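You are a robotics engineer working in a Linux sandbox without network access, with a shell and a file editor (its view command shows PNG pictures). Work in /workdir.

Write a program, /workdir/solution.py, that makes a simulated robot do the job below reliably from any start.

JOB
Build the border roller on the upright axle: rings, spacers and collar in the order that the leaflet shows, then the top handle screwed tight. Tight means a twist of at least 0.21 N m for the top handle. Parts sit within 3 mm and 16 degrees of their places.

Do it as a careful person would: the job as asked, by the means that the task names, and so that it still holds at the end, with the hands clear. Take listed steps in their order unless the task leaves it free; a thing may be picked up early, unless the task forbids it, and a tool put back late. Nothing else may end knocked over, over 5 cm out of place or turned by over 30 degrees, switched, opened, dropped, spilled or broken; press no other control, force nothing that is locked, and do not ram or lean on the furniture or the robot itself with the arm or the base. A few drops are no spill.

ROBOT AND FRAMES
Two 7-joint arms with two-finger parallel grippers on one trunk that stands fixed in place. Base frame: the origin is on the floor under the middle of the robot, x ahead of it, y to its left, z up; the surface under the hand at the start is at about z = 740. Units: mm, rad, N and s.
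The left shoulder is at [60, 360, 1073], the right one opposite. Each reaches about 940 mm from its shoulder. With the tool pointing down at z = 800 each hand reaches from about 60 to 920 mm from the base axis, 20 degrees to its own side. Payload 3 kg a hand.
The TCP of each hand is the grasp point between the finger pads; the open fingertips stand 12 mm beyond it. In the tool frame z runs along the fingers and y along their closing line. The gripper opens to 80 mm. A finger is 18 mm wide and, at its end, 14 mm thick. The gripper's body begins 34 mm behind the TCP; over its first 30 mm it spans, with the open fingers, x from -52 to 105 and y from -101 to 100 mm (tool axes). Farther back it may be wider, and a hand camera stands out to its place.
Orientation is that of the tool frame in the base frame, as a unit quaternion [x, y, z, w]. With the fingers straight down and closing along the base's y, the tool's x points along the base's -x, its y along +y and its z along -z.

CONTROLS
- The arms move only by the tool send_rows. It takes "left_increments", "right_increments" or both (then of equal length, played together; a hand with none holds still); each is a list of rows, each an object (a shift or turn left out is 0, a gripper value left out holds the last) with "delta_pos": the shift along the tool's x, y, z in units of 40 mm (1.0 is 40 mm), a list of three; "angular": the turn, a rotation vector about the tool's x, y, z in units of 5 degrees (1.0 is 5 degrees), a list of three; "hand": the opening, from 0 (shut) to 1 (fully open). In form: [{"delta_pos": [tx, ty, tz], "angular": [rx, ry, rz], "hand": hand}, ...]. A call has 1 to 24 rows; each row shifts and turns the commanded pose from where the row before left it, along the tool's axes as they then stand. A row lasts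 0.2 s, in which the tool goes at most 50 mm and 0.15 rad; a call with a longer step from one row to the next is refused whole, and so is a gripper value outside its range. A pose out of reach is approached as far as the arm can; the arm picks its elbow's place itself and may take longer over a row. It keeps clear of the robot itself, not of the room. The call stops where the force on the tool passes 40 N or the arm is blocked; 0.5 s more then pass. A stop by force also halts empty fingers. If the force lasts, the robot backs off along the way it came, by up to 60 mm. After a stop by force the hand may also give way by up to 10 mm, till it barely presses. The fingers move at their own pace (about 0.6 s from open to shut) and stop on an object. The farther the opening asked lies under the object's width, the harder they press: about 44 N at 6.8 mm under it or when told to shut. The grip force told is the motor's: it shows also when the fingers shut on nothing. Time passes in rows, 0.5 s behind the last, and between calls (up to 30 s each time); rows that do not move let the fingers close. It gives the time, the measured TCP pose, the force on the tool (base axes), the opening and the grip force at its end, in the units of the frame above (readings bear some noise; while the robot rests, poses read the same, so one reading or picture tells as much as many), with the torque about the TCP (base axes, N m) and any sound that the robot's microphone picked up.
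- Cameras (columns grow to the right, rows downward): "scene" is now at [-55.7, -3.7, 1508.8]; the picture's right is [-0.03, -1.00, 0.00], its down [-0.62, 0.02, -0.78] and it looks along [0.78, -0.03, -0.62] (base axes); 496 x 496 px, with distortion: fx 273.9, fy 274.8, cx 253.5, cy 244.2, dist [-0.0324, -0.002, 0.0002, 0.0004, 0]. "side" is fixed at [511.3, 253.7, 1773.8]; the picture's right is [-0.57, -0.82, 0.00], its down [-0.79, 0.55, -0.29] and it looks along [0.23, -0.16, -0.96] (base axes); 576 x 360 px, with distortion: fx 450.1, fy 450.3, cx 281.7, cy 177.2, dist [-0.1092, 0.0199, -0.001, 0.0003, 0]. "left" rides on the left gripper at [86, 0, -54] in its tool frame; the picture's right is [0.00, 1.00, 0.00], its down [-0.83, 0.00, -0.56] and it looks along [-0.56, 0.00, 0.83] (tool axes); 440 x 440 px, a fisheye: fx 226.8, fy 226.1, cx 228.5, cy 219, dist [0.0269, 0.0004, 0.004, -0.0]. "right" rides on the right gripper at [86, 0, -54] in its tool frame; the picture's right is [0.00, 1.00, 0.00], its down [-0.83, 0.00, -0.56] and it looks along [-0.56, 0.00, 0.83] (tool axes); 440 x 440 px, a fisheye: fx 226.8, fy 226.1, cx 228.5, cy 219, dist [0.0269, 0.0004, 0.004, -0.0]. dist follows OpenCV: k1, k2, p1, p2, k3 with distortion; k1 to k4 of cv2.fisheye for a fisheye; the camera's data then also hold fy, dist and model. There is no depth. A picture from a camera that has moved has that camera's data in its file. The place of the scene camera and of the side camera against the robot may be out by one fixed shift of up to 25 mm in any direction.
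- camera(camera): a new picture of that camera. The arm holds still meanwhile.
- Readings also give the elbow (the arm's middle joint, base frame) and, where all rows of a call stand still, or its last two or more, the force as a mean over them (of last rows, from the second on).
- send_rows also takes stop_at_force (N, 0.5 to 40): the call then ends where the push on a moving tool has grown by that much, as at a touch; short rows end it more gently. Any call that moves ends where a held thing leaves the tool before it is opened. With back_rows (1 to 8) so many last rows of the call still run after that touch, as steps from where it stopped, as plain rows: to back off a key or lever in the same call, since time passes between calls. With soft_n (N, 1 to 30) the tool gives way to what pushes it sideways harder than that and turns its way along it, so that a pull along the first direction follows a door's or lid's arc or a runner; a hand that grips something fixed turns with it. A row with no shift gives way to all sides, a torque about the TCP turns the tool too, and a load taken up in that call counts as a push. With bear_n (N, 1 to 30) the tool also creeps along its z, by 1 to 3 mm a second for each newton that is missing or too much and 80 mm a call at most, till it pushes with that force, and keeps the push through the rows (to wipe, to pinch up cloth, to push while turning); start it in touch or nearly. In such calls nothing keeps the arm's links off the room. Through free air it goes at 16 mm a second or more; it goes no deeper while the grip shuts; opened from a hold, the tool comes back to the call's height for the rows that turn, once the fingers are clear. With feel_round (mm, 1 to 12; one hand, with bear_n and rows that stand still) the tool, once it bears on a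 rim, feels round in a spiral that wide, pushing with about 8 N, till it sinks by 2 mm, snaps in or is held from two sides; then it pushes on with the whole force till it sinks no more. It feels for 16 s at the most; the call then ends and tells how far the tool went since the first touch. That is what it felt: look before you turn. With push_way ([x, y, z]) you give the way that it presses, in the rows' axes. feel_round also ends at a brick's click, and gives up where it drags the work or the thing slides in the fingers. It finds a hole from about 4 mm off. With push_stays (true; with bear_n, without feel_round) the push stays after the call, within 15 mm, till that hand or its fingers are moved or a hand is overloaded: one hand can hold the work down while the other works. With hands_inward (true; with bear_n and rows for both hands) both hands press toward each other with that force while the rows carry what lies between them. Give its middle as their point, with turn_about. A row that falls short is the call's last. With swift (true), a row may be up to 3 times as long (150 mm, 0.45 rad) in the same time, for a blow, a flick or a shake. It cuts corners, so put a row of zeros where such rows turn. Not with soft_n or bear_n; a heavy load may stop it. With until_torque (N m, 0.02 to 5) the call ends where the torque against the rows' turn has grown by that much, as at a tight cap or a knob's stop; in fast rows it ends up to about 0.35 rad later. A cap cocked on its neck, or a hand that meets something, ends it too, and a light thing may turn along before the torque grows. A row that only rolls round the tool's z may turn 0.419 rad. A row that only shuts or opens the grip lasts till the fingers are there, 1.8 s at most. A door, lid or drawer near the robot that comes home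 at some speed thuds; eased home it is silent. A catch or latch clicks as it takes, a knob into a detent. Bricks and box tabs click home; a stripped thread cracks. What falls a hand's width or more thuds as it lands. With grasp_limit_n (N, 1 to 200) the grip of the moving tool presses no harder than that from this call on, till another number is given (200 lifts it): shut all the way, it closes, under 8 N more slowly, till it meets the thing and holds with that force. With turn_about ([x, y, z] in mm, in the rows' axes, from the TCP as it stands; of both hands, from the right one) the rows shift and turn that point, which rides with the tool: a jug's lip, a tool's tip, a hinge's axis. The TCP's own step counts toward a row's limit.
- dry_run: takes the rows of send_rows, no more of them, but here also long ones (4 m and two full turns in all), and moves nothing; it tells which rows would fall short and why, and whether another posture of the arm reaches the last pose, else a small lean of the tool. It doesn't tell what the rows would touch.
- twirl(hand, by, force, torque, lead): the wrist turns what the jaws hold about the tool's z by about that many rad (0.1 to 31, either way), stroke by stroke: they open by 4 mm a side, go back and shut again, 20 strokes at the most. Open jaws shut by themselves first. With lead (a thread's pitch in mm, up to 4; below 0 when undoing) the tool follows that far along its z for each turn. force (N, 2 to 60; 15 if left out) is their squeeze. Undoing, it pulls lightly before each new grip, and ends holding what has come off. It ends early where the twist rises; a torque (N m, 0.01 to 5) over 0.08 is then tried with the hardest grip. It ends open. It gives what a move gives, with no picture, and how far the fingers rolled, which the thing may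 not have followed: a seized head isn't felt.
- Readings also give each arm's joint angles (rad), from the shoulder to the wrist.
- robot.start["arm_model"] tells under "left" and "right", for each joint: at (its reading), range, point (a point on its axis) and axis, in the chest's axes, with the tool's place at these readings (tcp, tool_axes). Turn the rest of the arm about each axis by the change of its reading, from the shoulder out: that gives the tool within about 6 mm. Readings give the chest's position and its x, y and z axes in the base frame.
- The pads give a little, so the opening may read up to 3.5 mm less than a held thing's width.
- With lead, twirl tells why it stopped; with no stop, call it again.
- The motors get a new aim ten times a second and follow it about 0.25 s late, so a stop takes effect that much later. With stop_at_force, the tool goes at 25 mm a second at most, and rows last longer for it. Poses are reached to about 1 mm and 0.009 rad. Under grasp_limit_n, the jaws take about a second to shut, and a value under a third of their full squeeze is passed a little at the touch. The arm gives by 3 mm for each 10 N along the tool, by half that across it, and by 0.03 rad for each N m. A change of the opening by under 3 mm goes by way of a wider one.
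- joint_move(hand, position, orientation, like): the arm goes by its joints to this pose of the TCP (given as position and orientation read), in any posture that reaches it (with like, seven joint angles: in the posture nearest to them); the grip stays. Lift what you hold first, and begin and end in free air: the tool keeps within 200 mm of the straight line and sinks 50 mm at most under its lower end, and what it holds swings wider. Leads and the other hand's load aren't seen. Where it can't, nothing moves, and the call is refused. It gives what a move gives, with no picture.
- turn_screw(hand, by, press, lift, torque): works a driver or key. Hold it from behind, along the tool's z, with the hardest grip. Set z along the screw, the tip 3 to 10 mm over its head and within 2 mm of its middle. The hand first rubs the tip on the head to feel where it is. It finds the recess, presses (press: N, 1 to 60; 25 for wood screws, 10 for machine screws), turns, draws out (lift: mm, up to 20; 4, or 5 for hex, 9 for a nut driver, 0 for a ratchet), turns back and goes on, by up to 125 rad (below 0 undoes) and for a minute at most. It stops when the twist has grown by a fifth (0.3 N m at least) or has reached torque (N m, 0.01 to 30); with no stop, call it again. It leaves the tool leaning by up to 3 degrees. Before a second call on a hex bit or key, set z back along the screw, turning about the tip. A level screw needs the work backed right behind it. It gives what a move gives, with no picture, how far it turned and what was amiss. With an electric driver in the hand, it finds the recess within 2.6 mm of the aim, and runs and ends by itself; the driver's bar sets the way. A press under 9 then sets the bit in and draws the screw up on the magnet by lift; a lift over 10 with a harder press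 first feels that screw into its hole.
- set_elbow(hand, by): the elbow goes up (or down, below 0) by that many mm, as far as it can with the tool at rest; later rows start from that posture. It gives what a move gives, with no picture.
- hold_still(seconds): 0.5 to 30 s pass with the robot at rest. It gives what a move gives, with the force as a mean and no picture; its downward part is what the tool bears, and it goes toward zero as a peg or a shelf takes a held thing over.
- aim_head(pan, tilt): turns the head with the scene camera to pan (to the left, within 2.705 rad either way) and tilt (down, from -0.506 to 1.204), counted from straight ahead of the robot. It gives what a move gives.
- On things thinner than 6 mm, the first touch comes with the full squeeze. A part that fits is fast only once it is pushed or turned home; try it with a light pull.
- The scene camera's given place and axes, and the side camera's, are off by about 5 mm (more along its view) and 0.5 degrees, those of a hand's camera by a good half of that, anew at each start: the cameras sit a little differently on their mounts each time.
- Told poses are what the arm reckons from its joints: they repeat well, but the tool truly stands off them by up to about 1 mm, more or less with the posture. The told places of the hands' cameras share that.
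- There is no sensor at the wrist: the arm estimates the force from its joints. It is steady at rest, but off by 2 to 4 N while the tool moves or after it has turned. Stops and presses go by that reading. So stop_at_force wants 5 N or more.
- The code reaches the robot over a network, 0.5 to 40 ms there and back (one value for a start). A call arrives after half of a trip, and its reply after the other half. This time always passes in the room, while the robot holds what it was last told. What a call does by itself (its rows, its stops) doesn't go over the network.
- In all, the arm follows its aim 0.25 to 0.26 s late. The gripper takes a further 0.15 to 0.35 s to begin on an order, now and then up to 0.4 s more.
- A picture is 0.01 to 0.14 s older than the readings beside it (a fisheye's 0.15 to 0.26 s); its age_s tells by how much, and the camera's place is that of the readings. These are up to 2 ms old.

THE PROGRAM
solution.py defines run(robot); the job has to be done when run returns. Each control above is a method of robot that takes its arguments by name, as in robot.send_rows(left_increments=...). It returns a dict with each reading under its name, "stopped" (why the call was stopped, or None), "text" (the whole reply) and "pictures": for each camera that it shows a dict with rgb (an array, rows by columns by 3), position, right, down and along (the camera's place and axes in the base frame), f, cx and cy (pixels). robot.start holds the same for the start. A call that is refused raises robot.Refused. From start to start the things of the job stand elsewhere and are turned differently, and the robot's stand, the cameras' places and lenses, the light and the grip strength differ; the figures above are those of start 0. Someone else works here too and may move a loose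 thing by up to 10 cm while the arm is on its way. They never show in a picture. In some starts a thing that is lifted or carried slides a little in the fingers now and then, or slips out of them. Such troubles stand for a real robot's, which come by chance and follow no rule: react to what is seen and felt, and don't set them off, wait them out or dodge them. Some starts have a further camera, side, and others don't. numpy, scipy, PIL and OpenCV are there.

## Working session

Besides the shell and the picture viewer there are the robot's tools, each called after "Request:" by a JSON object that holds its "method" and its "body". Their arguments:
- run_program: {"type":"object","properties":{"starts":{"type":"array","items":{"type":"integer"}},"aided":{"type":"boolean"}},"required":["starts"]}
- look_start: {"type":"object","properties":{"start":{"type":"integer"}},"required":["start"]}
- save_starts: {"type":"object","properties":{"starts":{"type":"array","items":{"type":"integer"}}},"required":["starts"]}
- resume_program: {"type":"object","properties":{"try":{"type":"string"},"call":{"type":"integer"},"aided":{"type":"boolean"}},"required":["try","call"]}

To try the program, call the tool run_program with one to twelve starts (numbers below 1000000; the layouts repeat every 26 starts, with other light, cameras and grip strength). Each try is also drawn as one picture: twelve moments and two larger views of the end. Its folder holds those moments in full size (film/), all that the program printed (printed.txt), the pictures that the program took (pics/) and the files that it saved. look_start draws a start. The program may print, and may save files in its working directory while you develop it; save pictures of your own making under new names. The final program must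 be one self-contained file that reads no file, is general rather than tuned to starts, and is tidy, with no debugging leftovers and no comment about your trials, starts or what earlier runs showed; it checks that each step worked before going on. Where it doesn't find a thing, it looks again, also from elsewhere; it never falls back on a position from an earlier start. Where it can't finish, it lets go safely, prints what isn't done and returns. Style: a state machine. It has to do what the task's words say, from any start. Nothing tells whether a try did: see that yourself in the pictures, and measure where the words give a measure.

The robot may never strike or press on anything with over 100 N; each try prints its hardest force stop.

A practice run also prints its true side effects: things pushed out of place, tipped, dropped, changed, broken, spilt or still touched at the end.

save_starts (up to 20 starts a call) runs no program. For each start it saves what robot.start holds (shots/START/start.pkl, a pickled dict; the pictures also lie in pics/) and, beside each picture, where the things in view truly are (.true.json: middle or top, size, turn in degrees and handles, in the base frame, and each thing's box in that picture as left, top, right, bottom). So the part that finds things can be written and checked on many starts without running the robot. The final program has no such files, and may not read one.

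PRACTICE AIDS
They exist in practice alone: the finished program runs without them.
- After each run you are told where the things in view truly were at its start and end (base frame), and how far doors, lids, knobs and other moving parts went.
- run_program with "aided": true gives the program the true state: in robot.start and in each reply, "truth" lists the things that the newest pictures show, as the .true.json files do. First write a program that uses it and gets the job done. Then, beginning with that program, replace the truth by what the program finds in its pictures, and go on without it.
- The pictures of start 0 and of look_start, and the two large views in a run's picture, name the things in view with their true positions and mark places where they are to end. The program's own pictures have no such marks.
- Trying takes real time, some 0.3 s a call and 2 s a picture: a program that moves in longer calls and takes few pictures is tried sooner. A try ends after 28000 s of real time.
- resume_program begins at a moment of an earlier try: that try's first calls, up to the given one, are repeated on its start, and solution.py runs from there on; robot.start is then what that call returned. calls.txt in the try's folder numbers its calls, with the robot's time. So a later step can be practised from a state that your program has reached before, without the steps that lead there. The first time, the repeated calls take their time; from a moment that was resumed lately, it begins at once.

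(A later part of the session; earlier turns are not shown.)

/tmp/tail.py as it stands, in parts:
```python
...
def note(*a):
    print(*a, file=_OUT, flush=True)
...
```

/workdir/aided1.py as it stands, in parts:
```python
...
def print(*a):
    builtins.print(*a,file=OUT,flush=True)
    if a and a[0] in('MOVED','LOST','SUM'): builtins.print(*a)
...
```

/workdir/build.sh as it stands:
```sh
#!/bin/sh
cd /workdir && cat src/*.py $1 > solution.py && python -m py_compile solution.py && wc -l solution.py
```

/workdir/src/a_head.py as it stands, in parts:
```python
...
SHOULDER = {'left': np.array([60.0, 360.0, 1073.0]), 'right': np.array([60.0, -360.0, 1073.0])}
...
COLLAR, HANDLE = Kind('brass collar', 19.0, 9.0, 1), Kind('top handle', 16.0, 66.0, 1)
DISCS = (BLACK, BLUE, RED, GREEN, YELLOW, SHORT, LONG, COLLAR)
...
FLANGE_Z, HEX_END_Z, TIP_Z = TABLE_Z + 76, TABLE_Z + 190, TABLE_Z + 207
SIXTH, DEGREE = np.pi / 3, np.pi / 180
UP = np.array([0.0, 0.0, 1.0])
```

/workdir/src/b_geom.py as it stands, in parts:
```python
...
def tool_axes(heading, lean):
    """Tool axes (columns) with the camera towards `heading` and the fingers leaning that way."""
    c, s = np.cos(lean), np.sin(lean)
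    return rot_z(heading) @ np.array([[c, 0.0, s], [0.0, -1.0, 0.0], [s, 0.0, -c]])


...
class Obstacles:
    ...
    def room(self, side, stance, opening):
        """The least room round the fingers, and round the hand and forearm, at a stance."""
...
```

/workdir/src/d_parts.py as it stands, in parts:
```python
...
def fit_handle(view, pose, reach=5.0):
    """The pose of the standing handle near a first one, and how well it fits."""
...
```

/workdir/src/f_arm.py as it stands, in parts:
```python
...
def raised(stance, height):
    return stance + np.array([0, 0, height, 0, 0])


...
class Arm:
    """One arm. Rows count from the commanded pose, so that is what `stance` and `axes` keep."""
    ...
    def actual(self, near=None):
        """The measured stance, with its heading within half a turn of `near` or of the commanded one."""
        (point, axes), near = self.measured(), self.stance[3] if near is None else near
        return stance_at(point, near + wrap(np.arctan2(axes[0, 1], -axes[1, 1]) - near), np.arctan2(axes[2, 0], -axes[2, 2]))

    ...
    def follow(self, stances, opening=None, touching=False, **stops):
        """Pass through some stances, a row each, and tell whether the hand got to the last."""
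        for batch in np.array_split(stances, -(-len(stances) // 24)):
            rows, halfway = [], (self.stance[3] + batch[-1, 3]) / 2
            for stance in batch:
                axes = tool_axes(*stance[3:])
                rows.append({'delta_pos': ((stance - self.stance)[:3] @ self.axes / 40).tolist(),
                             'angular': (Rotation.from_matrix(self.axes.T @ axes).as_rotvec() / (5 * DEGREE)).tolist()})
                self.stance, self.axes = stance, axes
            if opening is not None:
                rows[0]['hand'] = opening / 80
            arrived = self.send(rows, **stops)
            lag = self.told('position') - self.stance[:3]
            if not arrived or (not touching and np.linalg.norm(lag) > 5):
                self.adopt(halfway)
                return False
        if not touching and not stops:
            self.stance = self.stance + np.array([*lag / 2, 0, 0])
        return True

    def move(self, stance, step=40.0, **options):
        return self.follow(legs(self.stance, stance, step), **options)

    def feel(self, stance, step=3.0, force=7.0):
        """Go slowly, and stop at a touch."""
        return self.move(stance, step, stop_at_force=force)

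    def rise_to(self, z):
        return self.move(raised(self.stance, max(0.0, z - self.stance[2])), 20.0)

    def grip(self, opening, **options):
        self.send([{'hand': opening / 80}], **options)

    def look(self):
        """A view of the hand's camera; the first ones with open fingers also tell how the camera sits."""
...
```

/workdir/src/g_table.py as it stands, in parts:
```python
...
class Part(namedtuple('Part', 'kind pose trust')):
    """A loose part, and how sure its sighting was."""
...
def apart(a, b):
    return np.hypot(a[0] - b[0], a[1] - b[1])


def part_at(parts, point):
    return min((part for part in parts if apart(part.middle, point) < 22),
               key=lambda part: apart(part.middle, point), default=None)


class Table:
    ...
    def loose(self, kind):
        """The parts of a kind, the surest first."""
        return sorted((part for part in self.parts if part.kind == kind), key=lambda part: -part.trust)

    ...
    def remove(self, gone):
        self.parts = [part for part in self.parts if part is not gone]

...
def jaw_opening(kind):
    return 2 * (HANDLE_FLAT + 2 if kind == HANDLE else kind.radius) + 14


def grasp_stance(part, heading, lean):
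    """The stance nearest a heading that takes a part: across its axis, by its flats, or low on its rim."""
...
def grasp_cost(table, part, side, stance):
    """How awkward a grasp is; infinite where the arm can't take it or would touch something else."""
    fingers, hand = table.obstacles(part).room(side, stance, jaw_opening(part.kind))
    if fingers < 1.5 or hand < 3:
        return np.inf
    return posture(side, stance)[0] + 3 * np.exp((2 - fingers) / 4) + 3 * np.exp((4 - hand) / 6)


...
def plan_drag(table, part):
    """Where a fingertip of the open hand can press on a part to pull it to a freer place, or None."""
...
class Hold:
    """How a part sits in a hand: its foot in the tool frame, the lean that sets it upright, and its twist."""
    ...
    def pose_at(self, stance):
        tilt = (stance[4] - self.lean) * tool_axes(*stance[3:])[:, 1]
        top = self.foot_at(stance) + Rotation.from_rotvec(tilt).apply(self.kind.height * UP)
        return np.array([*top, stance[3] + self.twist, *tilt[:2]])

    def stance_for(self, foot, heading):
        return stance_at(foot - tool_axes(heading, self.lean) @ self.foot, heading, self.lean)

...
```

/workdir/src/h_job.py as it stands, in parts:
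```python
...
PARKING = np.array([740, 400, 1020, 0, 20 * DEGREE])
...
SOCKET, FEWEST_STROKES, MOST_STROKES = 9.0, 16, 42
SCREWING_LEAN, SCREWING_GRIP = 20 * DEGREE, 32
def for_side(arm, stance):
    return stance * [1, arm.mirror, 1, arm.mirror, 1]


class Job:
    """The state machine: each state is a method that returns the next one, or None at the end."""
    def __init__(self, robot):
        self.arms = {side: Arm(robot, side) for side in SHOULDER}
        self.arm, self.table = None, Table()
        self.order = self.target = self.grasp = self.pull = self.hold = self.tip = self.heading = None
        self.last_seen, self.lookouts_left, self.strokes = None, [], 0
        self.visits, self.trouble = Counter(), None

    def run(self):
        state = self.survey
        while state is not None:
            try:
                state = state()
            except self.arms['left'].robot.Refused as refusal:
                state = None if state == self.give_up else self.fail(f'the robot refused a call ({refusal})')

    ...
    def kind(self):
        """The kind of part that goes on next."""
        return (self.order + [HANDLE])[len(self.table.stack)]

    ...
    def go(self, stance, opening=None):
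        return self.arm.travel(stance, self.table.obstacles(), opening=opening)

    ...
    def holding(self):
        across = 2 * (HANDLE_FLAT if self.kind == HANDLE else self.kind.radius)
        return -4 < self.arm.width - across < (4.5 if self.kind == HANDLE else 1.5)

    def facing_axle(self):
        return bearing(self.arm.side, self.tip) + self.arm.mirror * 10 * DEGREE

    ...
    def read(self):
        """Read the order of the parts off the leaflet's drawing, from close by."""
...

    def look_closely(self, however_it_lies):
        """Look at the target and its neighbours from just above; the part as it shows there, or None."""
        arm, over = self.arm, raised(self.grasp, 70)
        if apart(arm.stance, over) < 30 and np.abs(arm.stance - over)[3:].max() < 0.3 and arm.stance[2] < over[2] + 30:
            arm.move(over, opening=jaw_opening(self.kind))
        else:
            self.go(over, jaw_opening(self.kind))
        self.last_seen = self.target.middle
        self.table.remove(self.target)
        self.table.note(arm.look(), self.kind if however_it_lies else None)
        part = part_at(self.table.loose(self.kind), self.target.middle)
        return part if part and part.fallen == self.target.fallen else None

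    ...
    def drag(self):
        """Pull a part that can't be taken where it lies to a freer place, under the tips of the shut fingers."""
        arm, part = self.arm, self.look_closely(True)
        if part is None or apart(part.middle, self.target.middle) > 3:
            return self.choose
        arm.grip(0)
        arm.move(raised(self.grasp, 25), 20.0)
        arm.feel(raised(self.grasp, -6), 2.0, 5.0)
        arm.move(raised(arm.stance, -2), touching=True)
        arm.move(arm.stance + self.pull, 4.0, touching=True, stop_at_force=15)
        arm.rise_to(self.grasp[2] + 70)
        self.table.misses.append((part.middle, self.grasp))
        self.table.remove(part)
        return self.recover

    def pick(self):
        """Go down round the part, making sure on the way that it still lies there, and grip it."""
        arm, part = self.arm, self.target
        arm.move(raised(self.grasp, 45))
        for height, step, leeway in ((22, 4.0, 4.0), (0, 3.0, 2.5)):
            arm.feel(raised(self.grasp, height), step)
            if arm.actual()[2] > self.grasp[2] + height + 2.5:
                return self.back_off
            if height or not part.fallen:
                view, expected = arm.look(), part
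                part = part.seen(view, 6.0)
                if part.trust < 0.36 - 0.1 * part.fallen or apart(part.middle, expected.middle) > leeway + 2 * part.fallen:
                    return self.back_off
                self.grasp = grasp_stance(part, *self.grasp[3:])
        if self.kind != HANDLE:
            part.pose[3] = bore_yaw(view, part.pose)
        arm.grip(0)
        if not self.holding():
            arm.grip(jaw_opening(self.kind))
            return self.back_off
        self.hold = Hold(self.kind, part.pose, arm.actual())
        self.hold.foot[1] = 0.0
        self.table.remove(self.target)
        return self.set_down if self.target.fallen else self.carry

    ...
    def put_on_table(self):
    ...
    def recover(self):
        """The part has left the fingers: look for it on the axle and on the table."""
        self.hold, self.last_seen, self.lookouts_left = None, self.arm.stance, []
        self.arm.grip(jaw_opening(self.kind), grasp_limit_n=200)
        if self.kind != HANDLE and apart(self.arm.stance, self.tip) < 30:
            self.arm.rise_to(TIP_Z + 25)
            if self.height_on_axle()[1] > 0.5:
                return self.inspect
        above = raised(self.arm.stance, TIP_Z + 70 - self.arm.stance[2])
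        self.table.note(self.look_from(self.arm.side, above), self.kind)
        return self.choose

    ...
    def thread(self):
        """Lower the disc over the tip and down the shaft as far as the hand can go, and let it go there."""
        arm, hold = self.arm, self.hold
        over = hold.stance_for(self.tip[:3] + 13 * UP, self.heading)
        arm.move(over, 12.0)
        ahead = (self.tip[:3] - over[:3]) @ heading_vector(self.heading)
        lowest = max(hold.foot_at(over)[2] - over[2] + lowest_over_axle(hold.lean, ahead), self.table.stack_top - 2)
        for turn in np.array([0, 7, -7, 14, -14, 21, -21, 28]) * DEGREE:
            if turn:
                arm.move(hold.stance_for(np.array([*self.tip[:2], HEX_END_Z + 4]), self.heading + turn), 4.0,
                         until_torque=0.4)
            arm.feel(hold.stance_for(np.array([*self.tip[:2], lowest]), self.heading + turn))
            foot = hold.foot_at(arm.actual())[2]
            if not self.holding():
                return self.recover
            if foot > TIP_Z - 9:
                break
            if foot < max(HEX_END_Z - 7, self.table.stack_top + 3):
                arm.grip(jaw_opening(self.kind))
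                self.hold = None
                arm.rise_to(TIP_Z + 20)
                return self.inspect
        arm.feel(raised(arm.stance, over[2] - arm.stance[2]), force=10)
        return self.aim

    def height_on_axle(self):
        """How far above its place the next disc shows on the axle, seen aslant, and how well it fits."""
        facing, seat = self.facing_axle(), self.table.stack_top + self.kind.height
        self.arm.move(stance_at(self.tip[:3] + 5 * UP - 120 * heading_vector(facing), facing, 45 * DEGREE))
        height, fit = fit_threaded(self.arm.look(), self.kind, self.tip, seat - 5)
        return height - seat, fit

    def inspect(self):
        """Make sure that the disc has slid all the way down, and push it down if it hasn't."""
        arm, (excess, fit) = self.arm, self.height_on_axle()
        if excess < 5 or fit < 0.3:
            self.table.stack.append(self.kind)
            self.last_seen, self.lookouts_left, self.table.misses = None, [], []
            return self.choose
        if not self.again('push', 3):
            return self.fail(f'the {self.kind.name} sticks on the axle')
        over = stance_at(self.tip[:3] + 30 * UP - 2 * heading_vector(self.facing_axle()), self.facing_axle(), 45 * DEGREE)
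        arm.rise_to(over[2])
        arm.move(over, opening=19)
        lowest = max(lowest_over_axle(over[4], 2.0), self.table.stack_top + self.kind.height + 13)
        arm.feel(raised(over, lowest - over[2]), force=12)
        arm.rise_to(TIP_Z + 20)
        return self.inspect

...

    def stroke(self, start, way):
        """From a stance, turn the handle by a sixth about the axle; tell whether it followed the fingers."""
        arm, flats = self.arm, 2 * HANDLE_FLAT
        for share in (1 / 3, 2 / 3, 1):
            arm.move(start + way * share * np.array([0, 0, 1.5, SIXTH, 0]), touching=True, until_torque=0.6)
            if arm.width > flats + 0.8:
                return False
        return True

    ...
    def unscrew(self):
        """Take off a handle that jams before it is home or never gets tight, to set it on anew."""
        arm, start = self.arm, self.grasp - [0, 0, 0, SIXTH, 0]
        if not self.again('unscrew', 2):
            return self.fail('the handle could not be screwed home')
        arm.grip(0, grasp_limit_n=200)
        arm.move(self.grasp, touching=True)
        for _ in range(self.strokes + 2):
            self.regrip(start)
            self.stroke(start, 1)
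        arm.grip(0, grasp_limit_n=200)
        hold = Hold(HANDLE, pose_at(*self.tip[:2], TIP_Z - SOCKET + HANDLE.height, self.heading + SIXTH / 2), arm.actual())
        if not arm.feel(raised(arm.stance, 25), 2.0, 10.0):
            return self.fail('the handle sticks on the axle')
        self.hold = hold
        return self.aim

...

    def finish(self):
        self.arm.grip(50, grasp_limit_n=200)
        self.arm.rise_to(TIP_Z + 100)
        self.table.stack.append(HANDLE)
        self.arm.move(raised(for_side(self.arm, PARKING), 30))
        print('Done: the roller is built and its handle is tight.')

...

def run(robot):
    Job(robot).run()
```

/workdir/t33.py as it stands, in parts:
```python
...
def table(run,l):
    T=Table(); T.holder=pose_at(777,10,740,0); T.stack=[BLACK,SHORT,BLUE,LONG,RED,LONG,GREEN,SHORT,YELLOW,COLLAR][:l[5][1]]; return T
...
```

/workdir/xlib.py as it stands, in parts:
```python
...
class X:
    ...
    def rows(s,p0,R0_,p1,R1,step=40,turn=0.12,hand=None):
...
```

```bash
cd /workdir && python - <<'EOF'
def rep(a,b):
    global s
    assert s.count(a)==1,(s.count(a),a); s=s.replace(a,b)
p='src/f_arm.py'; s=open(p).read()
rep('''                axes = tool_axes(*stance[3:])
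                rows.append({'delta_pos': ((stance - self.stance)[:3] @ self.axes / 40).tolist(),
                             'angular': (Rotation.from_matrix(self.axes.T @ axes).as_rotvec() / (5 * DEGREE)).tolist()})
                self.stance, self.axes = stance, axes
''','''                shift = (stance - self.stance)[:3] @ self.axes
                turn = Rotation.from_matrix(self.axes.T @ tool_axes(*stance[3:])).as_rotvec()
                turn /= max(1.0, np.linalg.norm(turn) / 0.149)
                rows.append({'delta_pos': (shift / 40).tolist(), 'angular': (turn / (5 * DEGREE)).tolist()})
                self.stance, self.axes = stance, self.axes @ Rotation.from_rotvec(turn).as_matrix()
''')
open(p,'w').write(s)

p='src/h_job.py'; s=open(p).read()
rep('''        self.arms = {side: Arm(robot, side) for side in SHOULDER}
''','''        self.robot, self.arms = robot, {side: Arm(robot, side) for side in SHOULDER}
''')
rep("except self.arms['left'].robot.Refused as refusal:","except self.robot.Refused as refusal:")
a=s.index('    def look_closely('); b=s.index('    def pick(self):')
s=s[:a]+'''    def look_closely(self, opening):
        """Look at the target and its neighbours from just above; the part as it shows there, or None."""
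        arm, over = self.arm, raised(self.grasp, 70)
        if apart(arm.stance, over) < 30 and np.abs(arm.stance - over)[3:].max() < 0.3 and arm.stance[2] < over[2] + 30:
            arm.move(over, opening=opening)
        else:
            self.go(over, opening)
        undisturbed, self.last_seen = self.last_seen is None and not self.target.fallen, self.target.middle
        self.table.remove(self.target)
        self.table.note(arm.look(), None if undisturbed else self.kind)
        part = part_at(self.table.loose(self.kind), self.target.middle)
        return part if part and part.fallen == self.target.fallen else None

    def hover(self):
        """Make sure from close by that the part lies as thought, and that the grasp has room."""
        self.target = self.look_closely(jaw_opening(self.kind))
        if self.target is None:
            return self.choose
        planned, self.grasp = self.grasp, grasp_stance(self.target, *self.grasp[3:])
        if apart(self.grasp, planned) > 12 or abs(self.grasp[3] - planned[3]) > 0.6:
            return self.choose
        return self.pick if grasp_cost(self.table, self.target, self.arm.side, self.grasp) < np.inf else self.choose

    def drag(self):
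        """Pull a part that can't be taken where it lies to a freer place, under a fingertip."""
        arm, part = self.arm, self.look_closely(80)
        if part is None or apart(part.middle, self.target.middle) > 3:
            return self.choose
        arm.move(raised(self.grasp, 25), 20.0)
        arm.feel(raised(self.grasp, -6), 2.0, 5.0)
        arm.move(raised(arm.stance, -2), touching=True)
        arm.move(arm.stance + self.pull, 4.0, touching=True, stop_at_force=15)
        arm.rise_to(self.grasp[2] + 70)
        self.table.misses.append((part.middle, self.grasp))
        self.table.remove(part)
        return self.recover

'''+s[b:]
rep("        self.look_closely(True)\n","        self.look_closely(jaw_opening(self.kind))\n")
rep('''        if self.kind != HANDLE and apart(self.arm.stance, self.tip) < 30:
            self.arm.rise_to(TIP_Z + 25)
            if self.height_on_axle()[1] > 0.5:
                return self.inspect
        above = raised(self.arm.stance, TIP_Z + 70 - self.arm.stance[2])
''','''        if apart(self.arm.stance, self.tip) < 30:
            if self.kind == HANDLE and self.grip_handle_on_tip():
                return self.screw
            if self.kind != HANDLE and self.height_on_axle()[1] > 0.5:
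                return self.inspect
        above = raised(self.arm.stance, TIP_Z + 70 - self.arm.stance[2])
''')
rep('''        facing, seat = self.facing_axle(), self.table.stack_top + self.kind.height
''','''        facing, seat = self.facing_axle(), self.table.stack_top + self.kind.height
        self.arm.rise_to(TIP_Z + 20)
''')
rep('''                self.hold = None
                arm.rise_to(TIP_Z + 20)
                return self.inspect
''','''                self.hold = None
                return self.inspect
''')
rep('''        arm.feel(raised(over, lowest - over[2]), force=12)
        arm.rise_to(TIP_Z + 20)
''','''        arm.feel(raised(over, lowest - over[2]), force=12)
''')
rep('''    def stroke(self, start, way):
''','''    def seated_handle(self):
        return pose_at(*self.tip[:2], TIP_Z - SOCKET + HANDLE.height, self.heading + SIXTH / 2)

    def grip_handle_on_tip(self):
        """Take hold of the handle if it has landed on the tip, and tell whether it has."""
        arm = self.arm
        arm.rise_to(TIP_Z + 100)
        pose, fit = fit_handle(arm.look(), self.seated_handle(), 2.0)
        if fit < 0.4:
            return False
        stance = grasp_stance(Part(HANDLE, pose_at(*self.tip[:2], *pose[2:4]), fit), self.heading, SCREWING_LEAN)
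        arm.move(raised(stance, 45))
        arm.feel(stance)
        arm.grip(0)
        self.heading = stance[3]
        return self.holding()

    def stroke(self, start, way):
''')
rep("hold = Hold(HANDLE, pose_at(*self.tip[:2], TIP_Z - SOCKET + HANDLE.height, self.heading + SIXTH / 2), arm.actual())",
    "hold = Hold(HANDLE, self.seated_handle(), arm.actual())")
a=s.index('    def finish(self):'); b=s.index('def run(robot):')
s=s[:a]+'''    def withdraw(self):
        self.arm.grip(80, grasp_limit_n=200)
        self.arm.rise_to(TIP_Z + 100)
        self.go(for_side(self.arm, PARKING))

    def finish(self):
        self.table.stack.append(HANDLE)
        self.withdraw()
        print('Done: the roller is built and its handle is tight.')

    def give_up(self):
        """Tell what is left, let go safely and clear the hand away."""
        left = [kind.name for kind in ((self.order or list(DISCS)) + [HANDLE])[len(self.table.stack):]]
        print(f'Not done, as {self.trouble}. Still to fit: {", ".join(left) or "nothing"}.')
        if self.hold is not None and self.holding():
            self.put_on_table()
        if self.arm is not None:
            self.withdraw()


'''+s[b:]
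open(p,'w').write(s)
EOF
cat > e8.py <<'EOF'


_E = dict(n=0, dropped=0)
_fetch = plan_fetch
def plan_fetch(table, part):
    key = len(table.stack)
    if _E.get(key, 0) < 1 and key in (0, 1, 3, 4, 6, 9):
        return plan_drag(table, part)
    return _fetch(table, part)
_drag = Job.drag
def drag(self):
    r = _drag(self)
    if r == self.recover: _E[len(self.table.stack)] = 1; note('DRAGGED', self.target.middle, self.pull)
    return r
drag.state_name = 'drag'; Job.drag = drag
_seat = Job.seat
def seat(self):
    if _E['dropped']: return _seat(self)
    _E['dropped'] = 1
    self.arm.move(self.hold.stance_for(self.tip[:3] + 13 * UP, self.heading), 12.0)
    self.arm.move(raised(self.arm.stance, -6)); self.arm.grip(34); return self.recover
seat.state_name = 'seat'; Job.seat = seat
EOF
python mock.py 24 slip move | tail -2; python mock.py 5 | tail -2; cat devtail.py e8.py > /tmp/tail.py; ./build.sh /tmp/tail.py
```

```text
ODD 0:pick>back_off 0:carry>recover 0:choose>search
24 11 parts; time 577 calls 456 worst 4 ('inspect', array([775.,  10., 883.])) infeasible rows 0 drop 68
ODD 
5 11 parts; time 534 calls 420 worst 6 ('inspect', array([775.,  10., 913.])) infeasible rows 0 drop 62
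1666 solution.py
```

Request:
{"method": "run_program", "body": {"starts": [130,134,154], "aided": true}}

```text
start 130: the program ran to its end; ended at 794 s after 513 calls; force stops 0; side effects: none; picture: runs/025_start130/film.png
truly, at the start (base frame, mm): line pattern ring middle [823.0, 274.0, 746.0], turned -66.0 degrees; short spacer middle [829.0, -298.0, 744.0], turned -77.0 degrees; wave pattern ring middle [722.0, -189.0, 746.0], turned -90.0 degrees; long spacer middle [658.0, 377.0, 747.0], turned -71.0 degrees; dot pattern ring middle [900.0, -145.0, 746.0], turned -9.0 degrees; long spacer middle [794.0, -131.0, 747.0], turned -43.0 degrees; diamond pattern ring middle [656.0, 135.0, 746.0], turned 40.0 degrees; short spacer middle [848.0, 67.0, 744.0], turned 54.0 degrees; bar pattern ring middle [706.0, 228.0, 746.0], turned 20.0 degrees; brass collar middle [611.0, -357.0, 744.0], turned 76.0 degrees; top handle middle [800.0, -351.0, 773.0], turned 101.0 degrees; roller axle middle [777.0, 10.0, 845.0], turned -90.0 degrees
truly, at the end (base frame, mm): line pattern ring middle [777.0, 10.0, 822.0], turned -153.0 degrees; short spacer middle [777.0, 11.0, 907.0], turned 27.0 degrees; wave pattern ring middle [777.0, 10.0, 843.0], turned -32.0 degrees; long spacer middle [777.0, 10.0, 883.0], turned 146.0 degrees; dot pattern ring middle [777.0, 10.0, 870.0], turned 27.0 degrees; long spacer middle [777.0, 10.0, 856.0], turned -33.0 degrees; diamond pattern ring middle [777.0, 10.0, 897.0], turned 26.0 degrees; short spacer middle [777.0, 10.0, 832.0], turned 27.0 degrees; bar pattern ring middle [777.0, 11.0, 918.0], turned -35.0 degrees; brass collar middle [777.0, 11.0, 928.0], turned 147.0 degrees; top handle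 middle [777.0, 10.0, 966.0], turned 153.0 degrees; short bar middle [747.0, -597.0, 756.0], turned 0.0 degrees; long bar middle [747.0, -649.0, 756.0], turned 0.0 degrees; bar rest middle [747.0, -675.0, 746.0], turned -90.0 degrees; short bar middle [747.0, -701.0, 756.0], turned 0.0 degrees; roller axle middle [777.0, 10.0, 845.0], turned -93.0 degrees
Done: the roller is built and its handle is tight.
ODD 0:drag>recover 1:drag>recover 3:drag>recover 4:drag>recover 6:drag>recover 8:carry>recover 9:drag>recover 10:recover>screw

start 134: the program ran to its end; ended at 767 s after 495 calls; force stops 0; side effects: none; picture: runs/025_start134/film.png
truly, at the start (base frame, mm): line pattern ring middle [845.0, 242.0, 746.0], turned -125.0 degrees; short spacer middle [748.0, -117.0, 744.0], turned -100.0 degrees; wave pattern ring middle [626.0, -81.0, 746.0], turned -37.0 degrees; long spacer middle [736.0, 246.0, 747.0], turned -26.0 degrees; dot pattern ring middle [911.0, -119.0, 746.0], turned 15.0 degrees; long spacer middle [803.0, -138.0, 747.0], turned -27.0 degrees; diamond pattern ring middle [746.0, 133.0, 746.0], turned 15.0 degrees; short spacer middle [887.0, 101.0, 744.0], turned 64.0 degrees; bar pattern ring middle [662.0, 141.0, 746.0], turned 64.0 degrees; brass collar middle [635.0, -344.0, 744.0], turned 90.0 degrees; top handle middle [745.0, -375.0, 773.0], turned 93.0 degrees; roller axle middle [777.0, 10.0, 845.0], turned -90.0 degrees
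truly, at the end (base frame, mm): line pattern ring middle [777.0, 10.0, 822.0], turned -154.0 degrees; short spacer middle [777.0, 10.0, 907.0], turned -95.0 degrees; wave pattern ring middle [777.0, 10.0, 843.0], turned 27.0 degrees; long spacer middle [777.0, 11.0, 883.0], turned -94.0 degrees; dot pattern ring middle [777.0, 11.0, 870.0], turned 26.0 degrees; long spacer middle [777.0, 10.0, 856.0], turned 27.0 degrees; diamond pattern ring middle [777.0, 10.0, 897.0], turned 26.0 degrees; short spacer middle [777.0, 10.0, 832.0], turned 87.0 degrees; bar pattern ring middle [777.0, 10.0, 918.0], turned -34.0 degrees; brass collar middle [777.0, 10.0, 928.0], turned -155.0 degrees; top handle middle [777.0, 10.0, 966.0], turned 152.0 degrees; short bar middle [747.0, -597.0, 756.0], turned 0.0 degrees; long bar middle [747.0, -649.0, 756.0], turned 0.0 degrees; bar rest middle [747.0, -675.0, 746.0], turned -90.0 degrees; short bar middle [747.0, -701.0, 756.0], turned 0.0 degrees; border roller leaflet middle [1065.0, 160.0, 873.0], turned -83.0 degrees
Done: the roller is built and its handle is tight.
ODD 0:drag>recover 1:drag>recover 3:drag>recover 4:drag>recover 6:drag>recover 9:drag>recover 10:recover>screw

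start 154: the program ran to its end; ended at 824 s after 539 calls; force stops 0; side effects: none; picture: runs/025_start154/film.png
truly, at the start (base frame, mm): line pattern ring middle [796.0, 261.0, 746.0], turned -102.0 degrees; short spacer middle [627.0, -251.0, 744.0], turned -80.0 degrees; wave pattern ring middle [678.0, -106.0, 746.0], turned -19.0 degrees; long spacer middle [775.0, 382.0, 747.0], turned -25.0 degrees; dot pattern ring middle [919.0, -196.0, 746.0], turned -16.0 degrees; long spacer middle [887.0, -73.0, 747.0], turned 20.0 degrees; diamond pattern ring middle [666.0, 173.0, 746.0], turned 22.0 degrees; short spacer middle [777.0, 188.0, 744.0], turned -3.0 degrees; bar pattern ring middle [654.0, 291.0, 746.0], turned 23.0 degrees; brass collar middle [630.0, -341.0, 744.0], turned 54.0 degrees; top handle middle [790.0, -352.0, 773.0], turned 90.0 degrees; roller axle middle [777.0, 10.0, 845.0], turned -90.0 degrees
truly, at the end (base frame, mm): line pattern ring middle [777.0, 10.0, 822.0], turned -153.0 degrees; short spacer middle [777.0, 10.0, 832.0], turned 24.0 degrees; wave pattern ring middle [777.0, 10.0, 843.0], turned 28.0 degrees; long spacer middle [777.0, 10.0, 883.0], turned -94.0 degrees; dot pattern ring middle [777.0, 10.0, 870.0], turned 24.0 degrees; long spacer middle [777.0, 10.0, 856.0], turned 84.0 degrees; diamond pattern ring middle [777.0, 10.0, 897.0], turned -33.0 degrees; short spacer middle [777.0, 10.0, 907.0], turned -34.0 degrees; bar pattern ring middle [777.0, 11.0, 918.0], turned -154.0 degrees; brass collar middle [777.0, 10.0, 928.0], turned 145.0 degrees; top handle middle [777.0, 10.0, 966.0], turned 162.0 degrees; short bar middle [747.0, -597.0, 756.0], turned 0.0 degrees; long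 bar middle [747.0, -649.0, 756.0], turned 0.0 degrees; bar rest middle [747.0, -675.0, 746.0], turned -90.0 degrees; short bar middle [747.0, -701.0, 756.0], turned 0.0 degrees; border roller leaflet middle [1075.0, 249.0, 873.0], turned -103.0 degrees
Done: the roller is built and its handle is tight.
ODD 0:drag>recover 0:carry>recover 1:drag>recover 3:drag>recover 4:drag>recover 4:carry>recover 6:drag>recover 8:carry>recover 9:drag>recover 10:recover>screw
```

```bash
cd /workdir && ls && wc -l src/*.py && cat build.sh
```

```text
__pycache__
aided1.py
an1.py
an2.py
build.sh
cam.py
dev.py
devtail.py
e1.py
e2.py
e3.py
e4.py
e5.py
e6.py
e7.py
e8.py
e9.py
mock.py
mont.py
pics
runs
shots
show.py
solution.py
src
start0
summ.py
t1.py
t10.py
t11.py
t12.py
t13.py
t14.py
t15.py
t16.py
t17.py
t18.py
t19.py
t2.py
t20.py
t21.py
t22.py
t23.py
t24.py
t25.py
t26.py
t27.py
t28.py
t29.py
t3.py
t30.py
t31.py
t32.py
t33.py
t34.py
t35.py
t36.py
t37.py
t38.py
t4.py
t5.py
t6.py
t7.py
t8.py
t9.py
tplan.py
v
xlib.py
   35 src/a_head.py
  119 src/b_geom.py
  143 src/c_view.py
  251 src/d_parts.py
  101 src/d_tumbled.py
   73 src/e_leaflet.py
  121 src/f_arm.py
  301 src/g_table.py
  427 src/h_job.py
 1571 total
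#!/bin/sh
cd /workdir && cat src/*.py $1 > solution.py && python -m py_compile solution.py && wc -l solution.py
```

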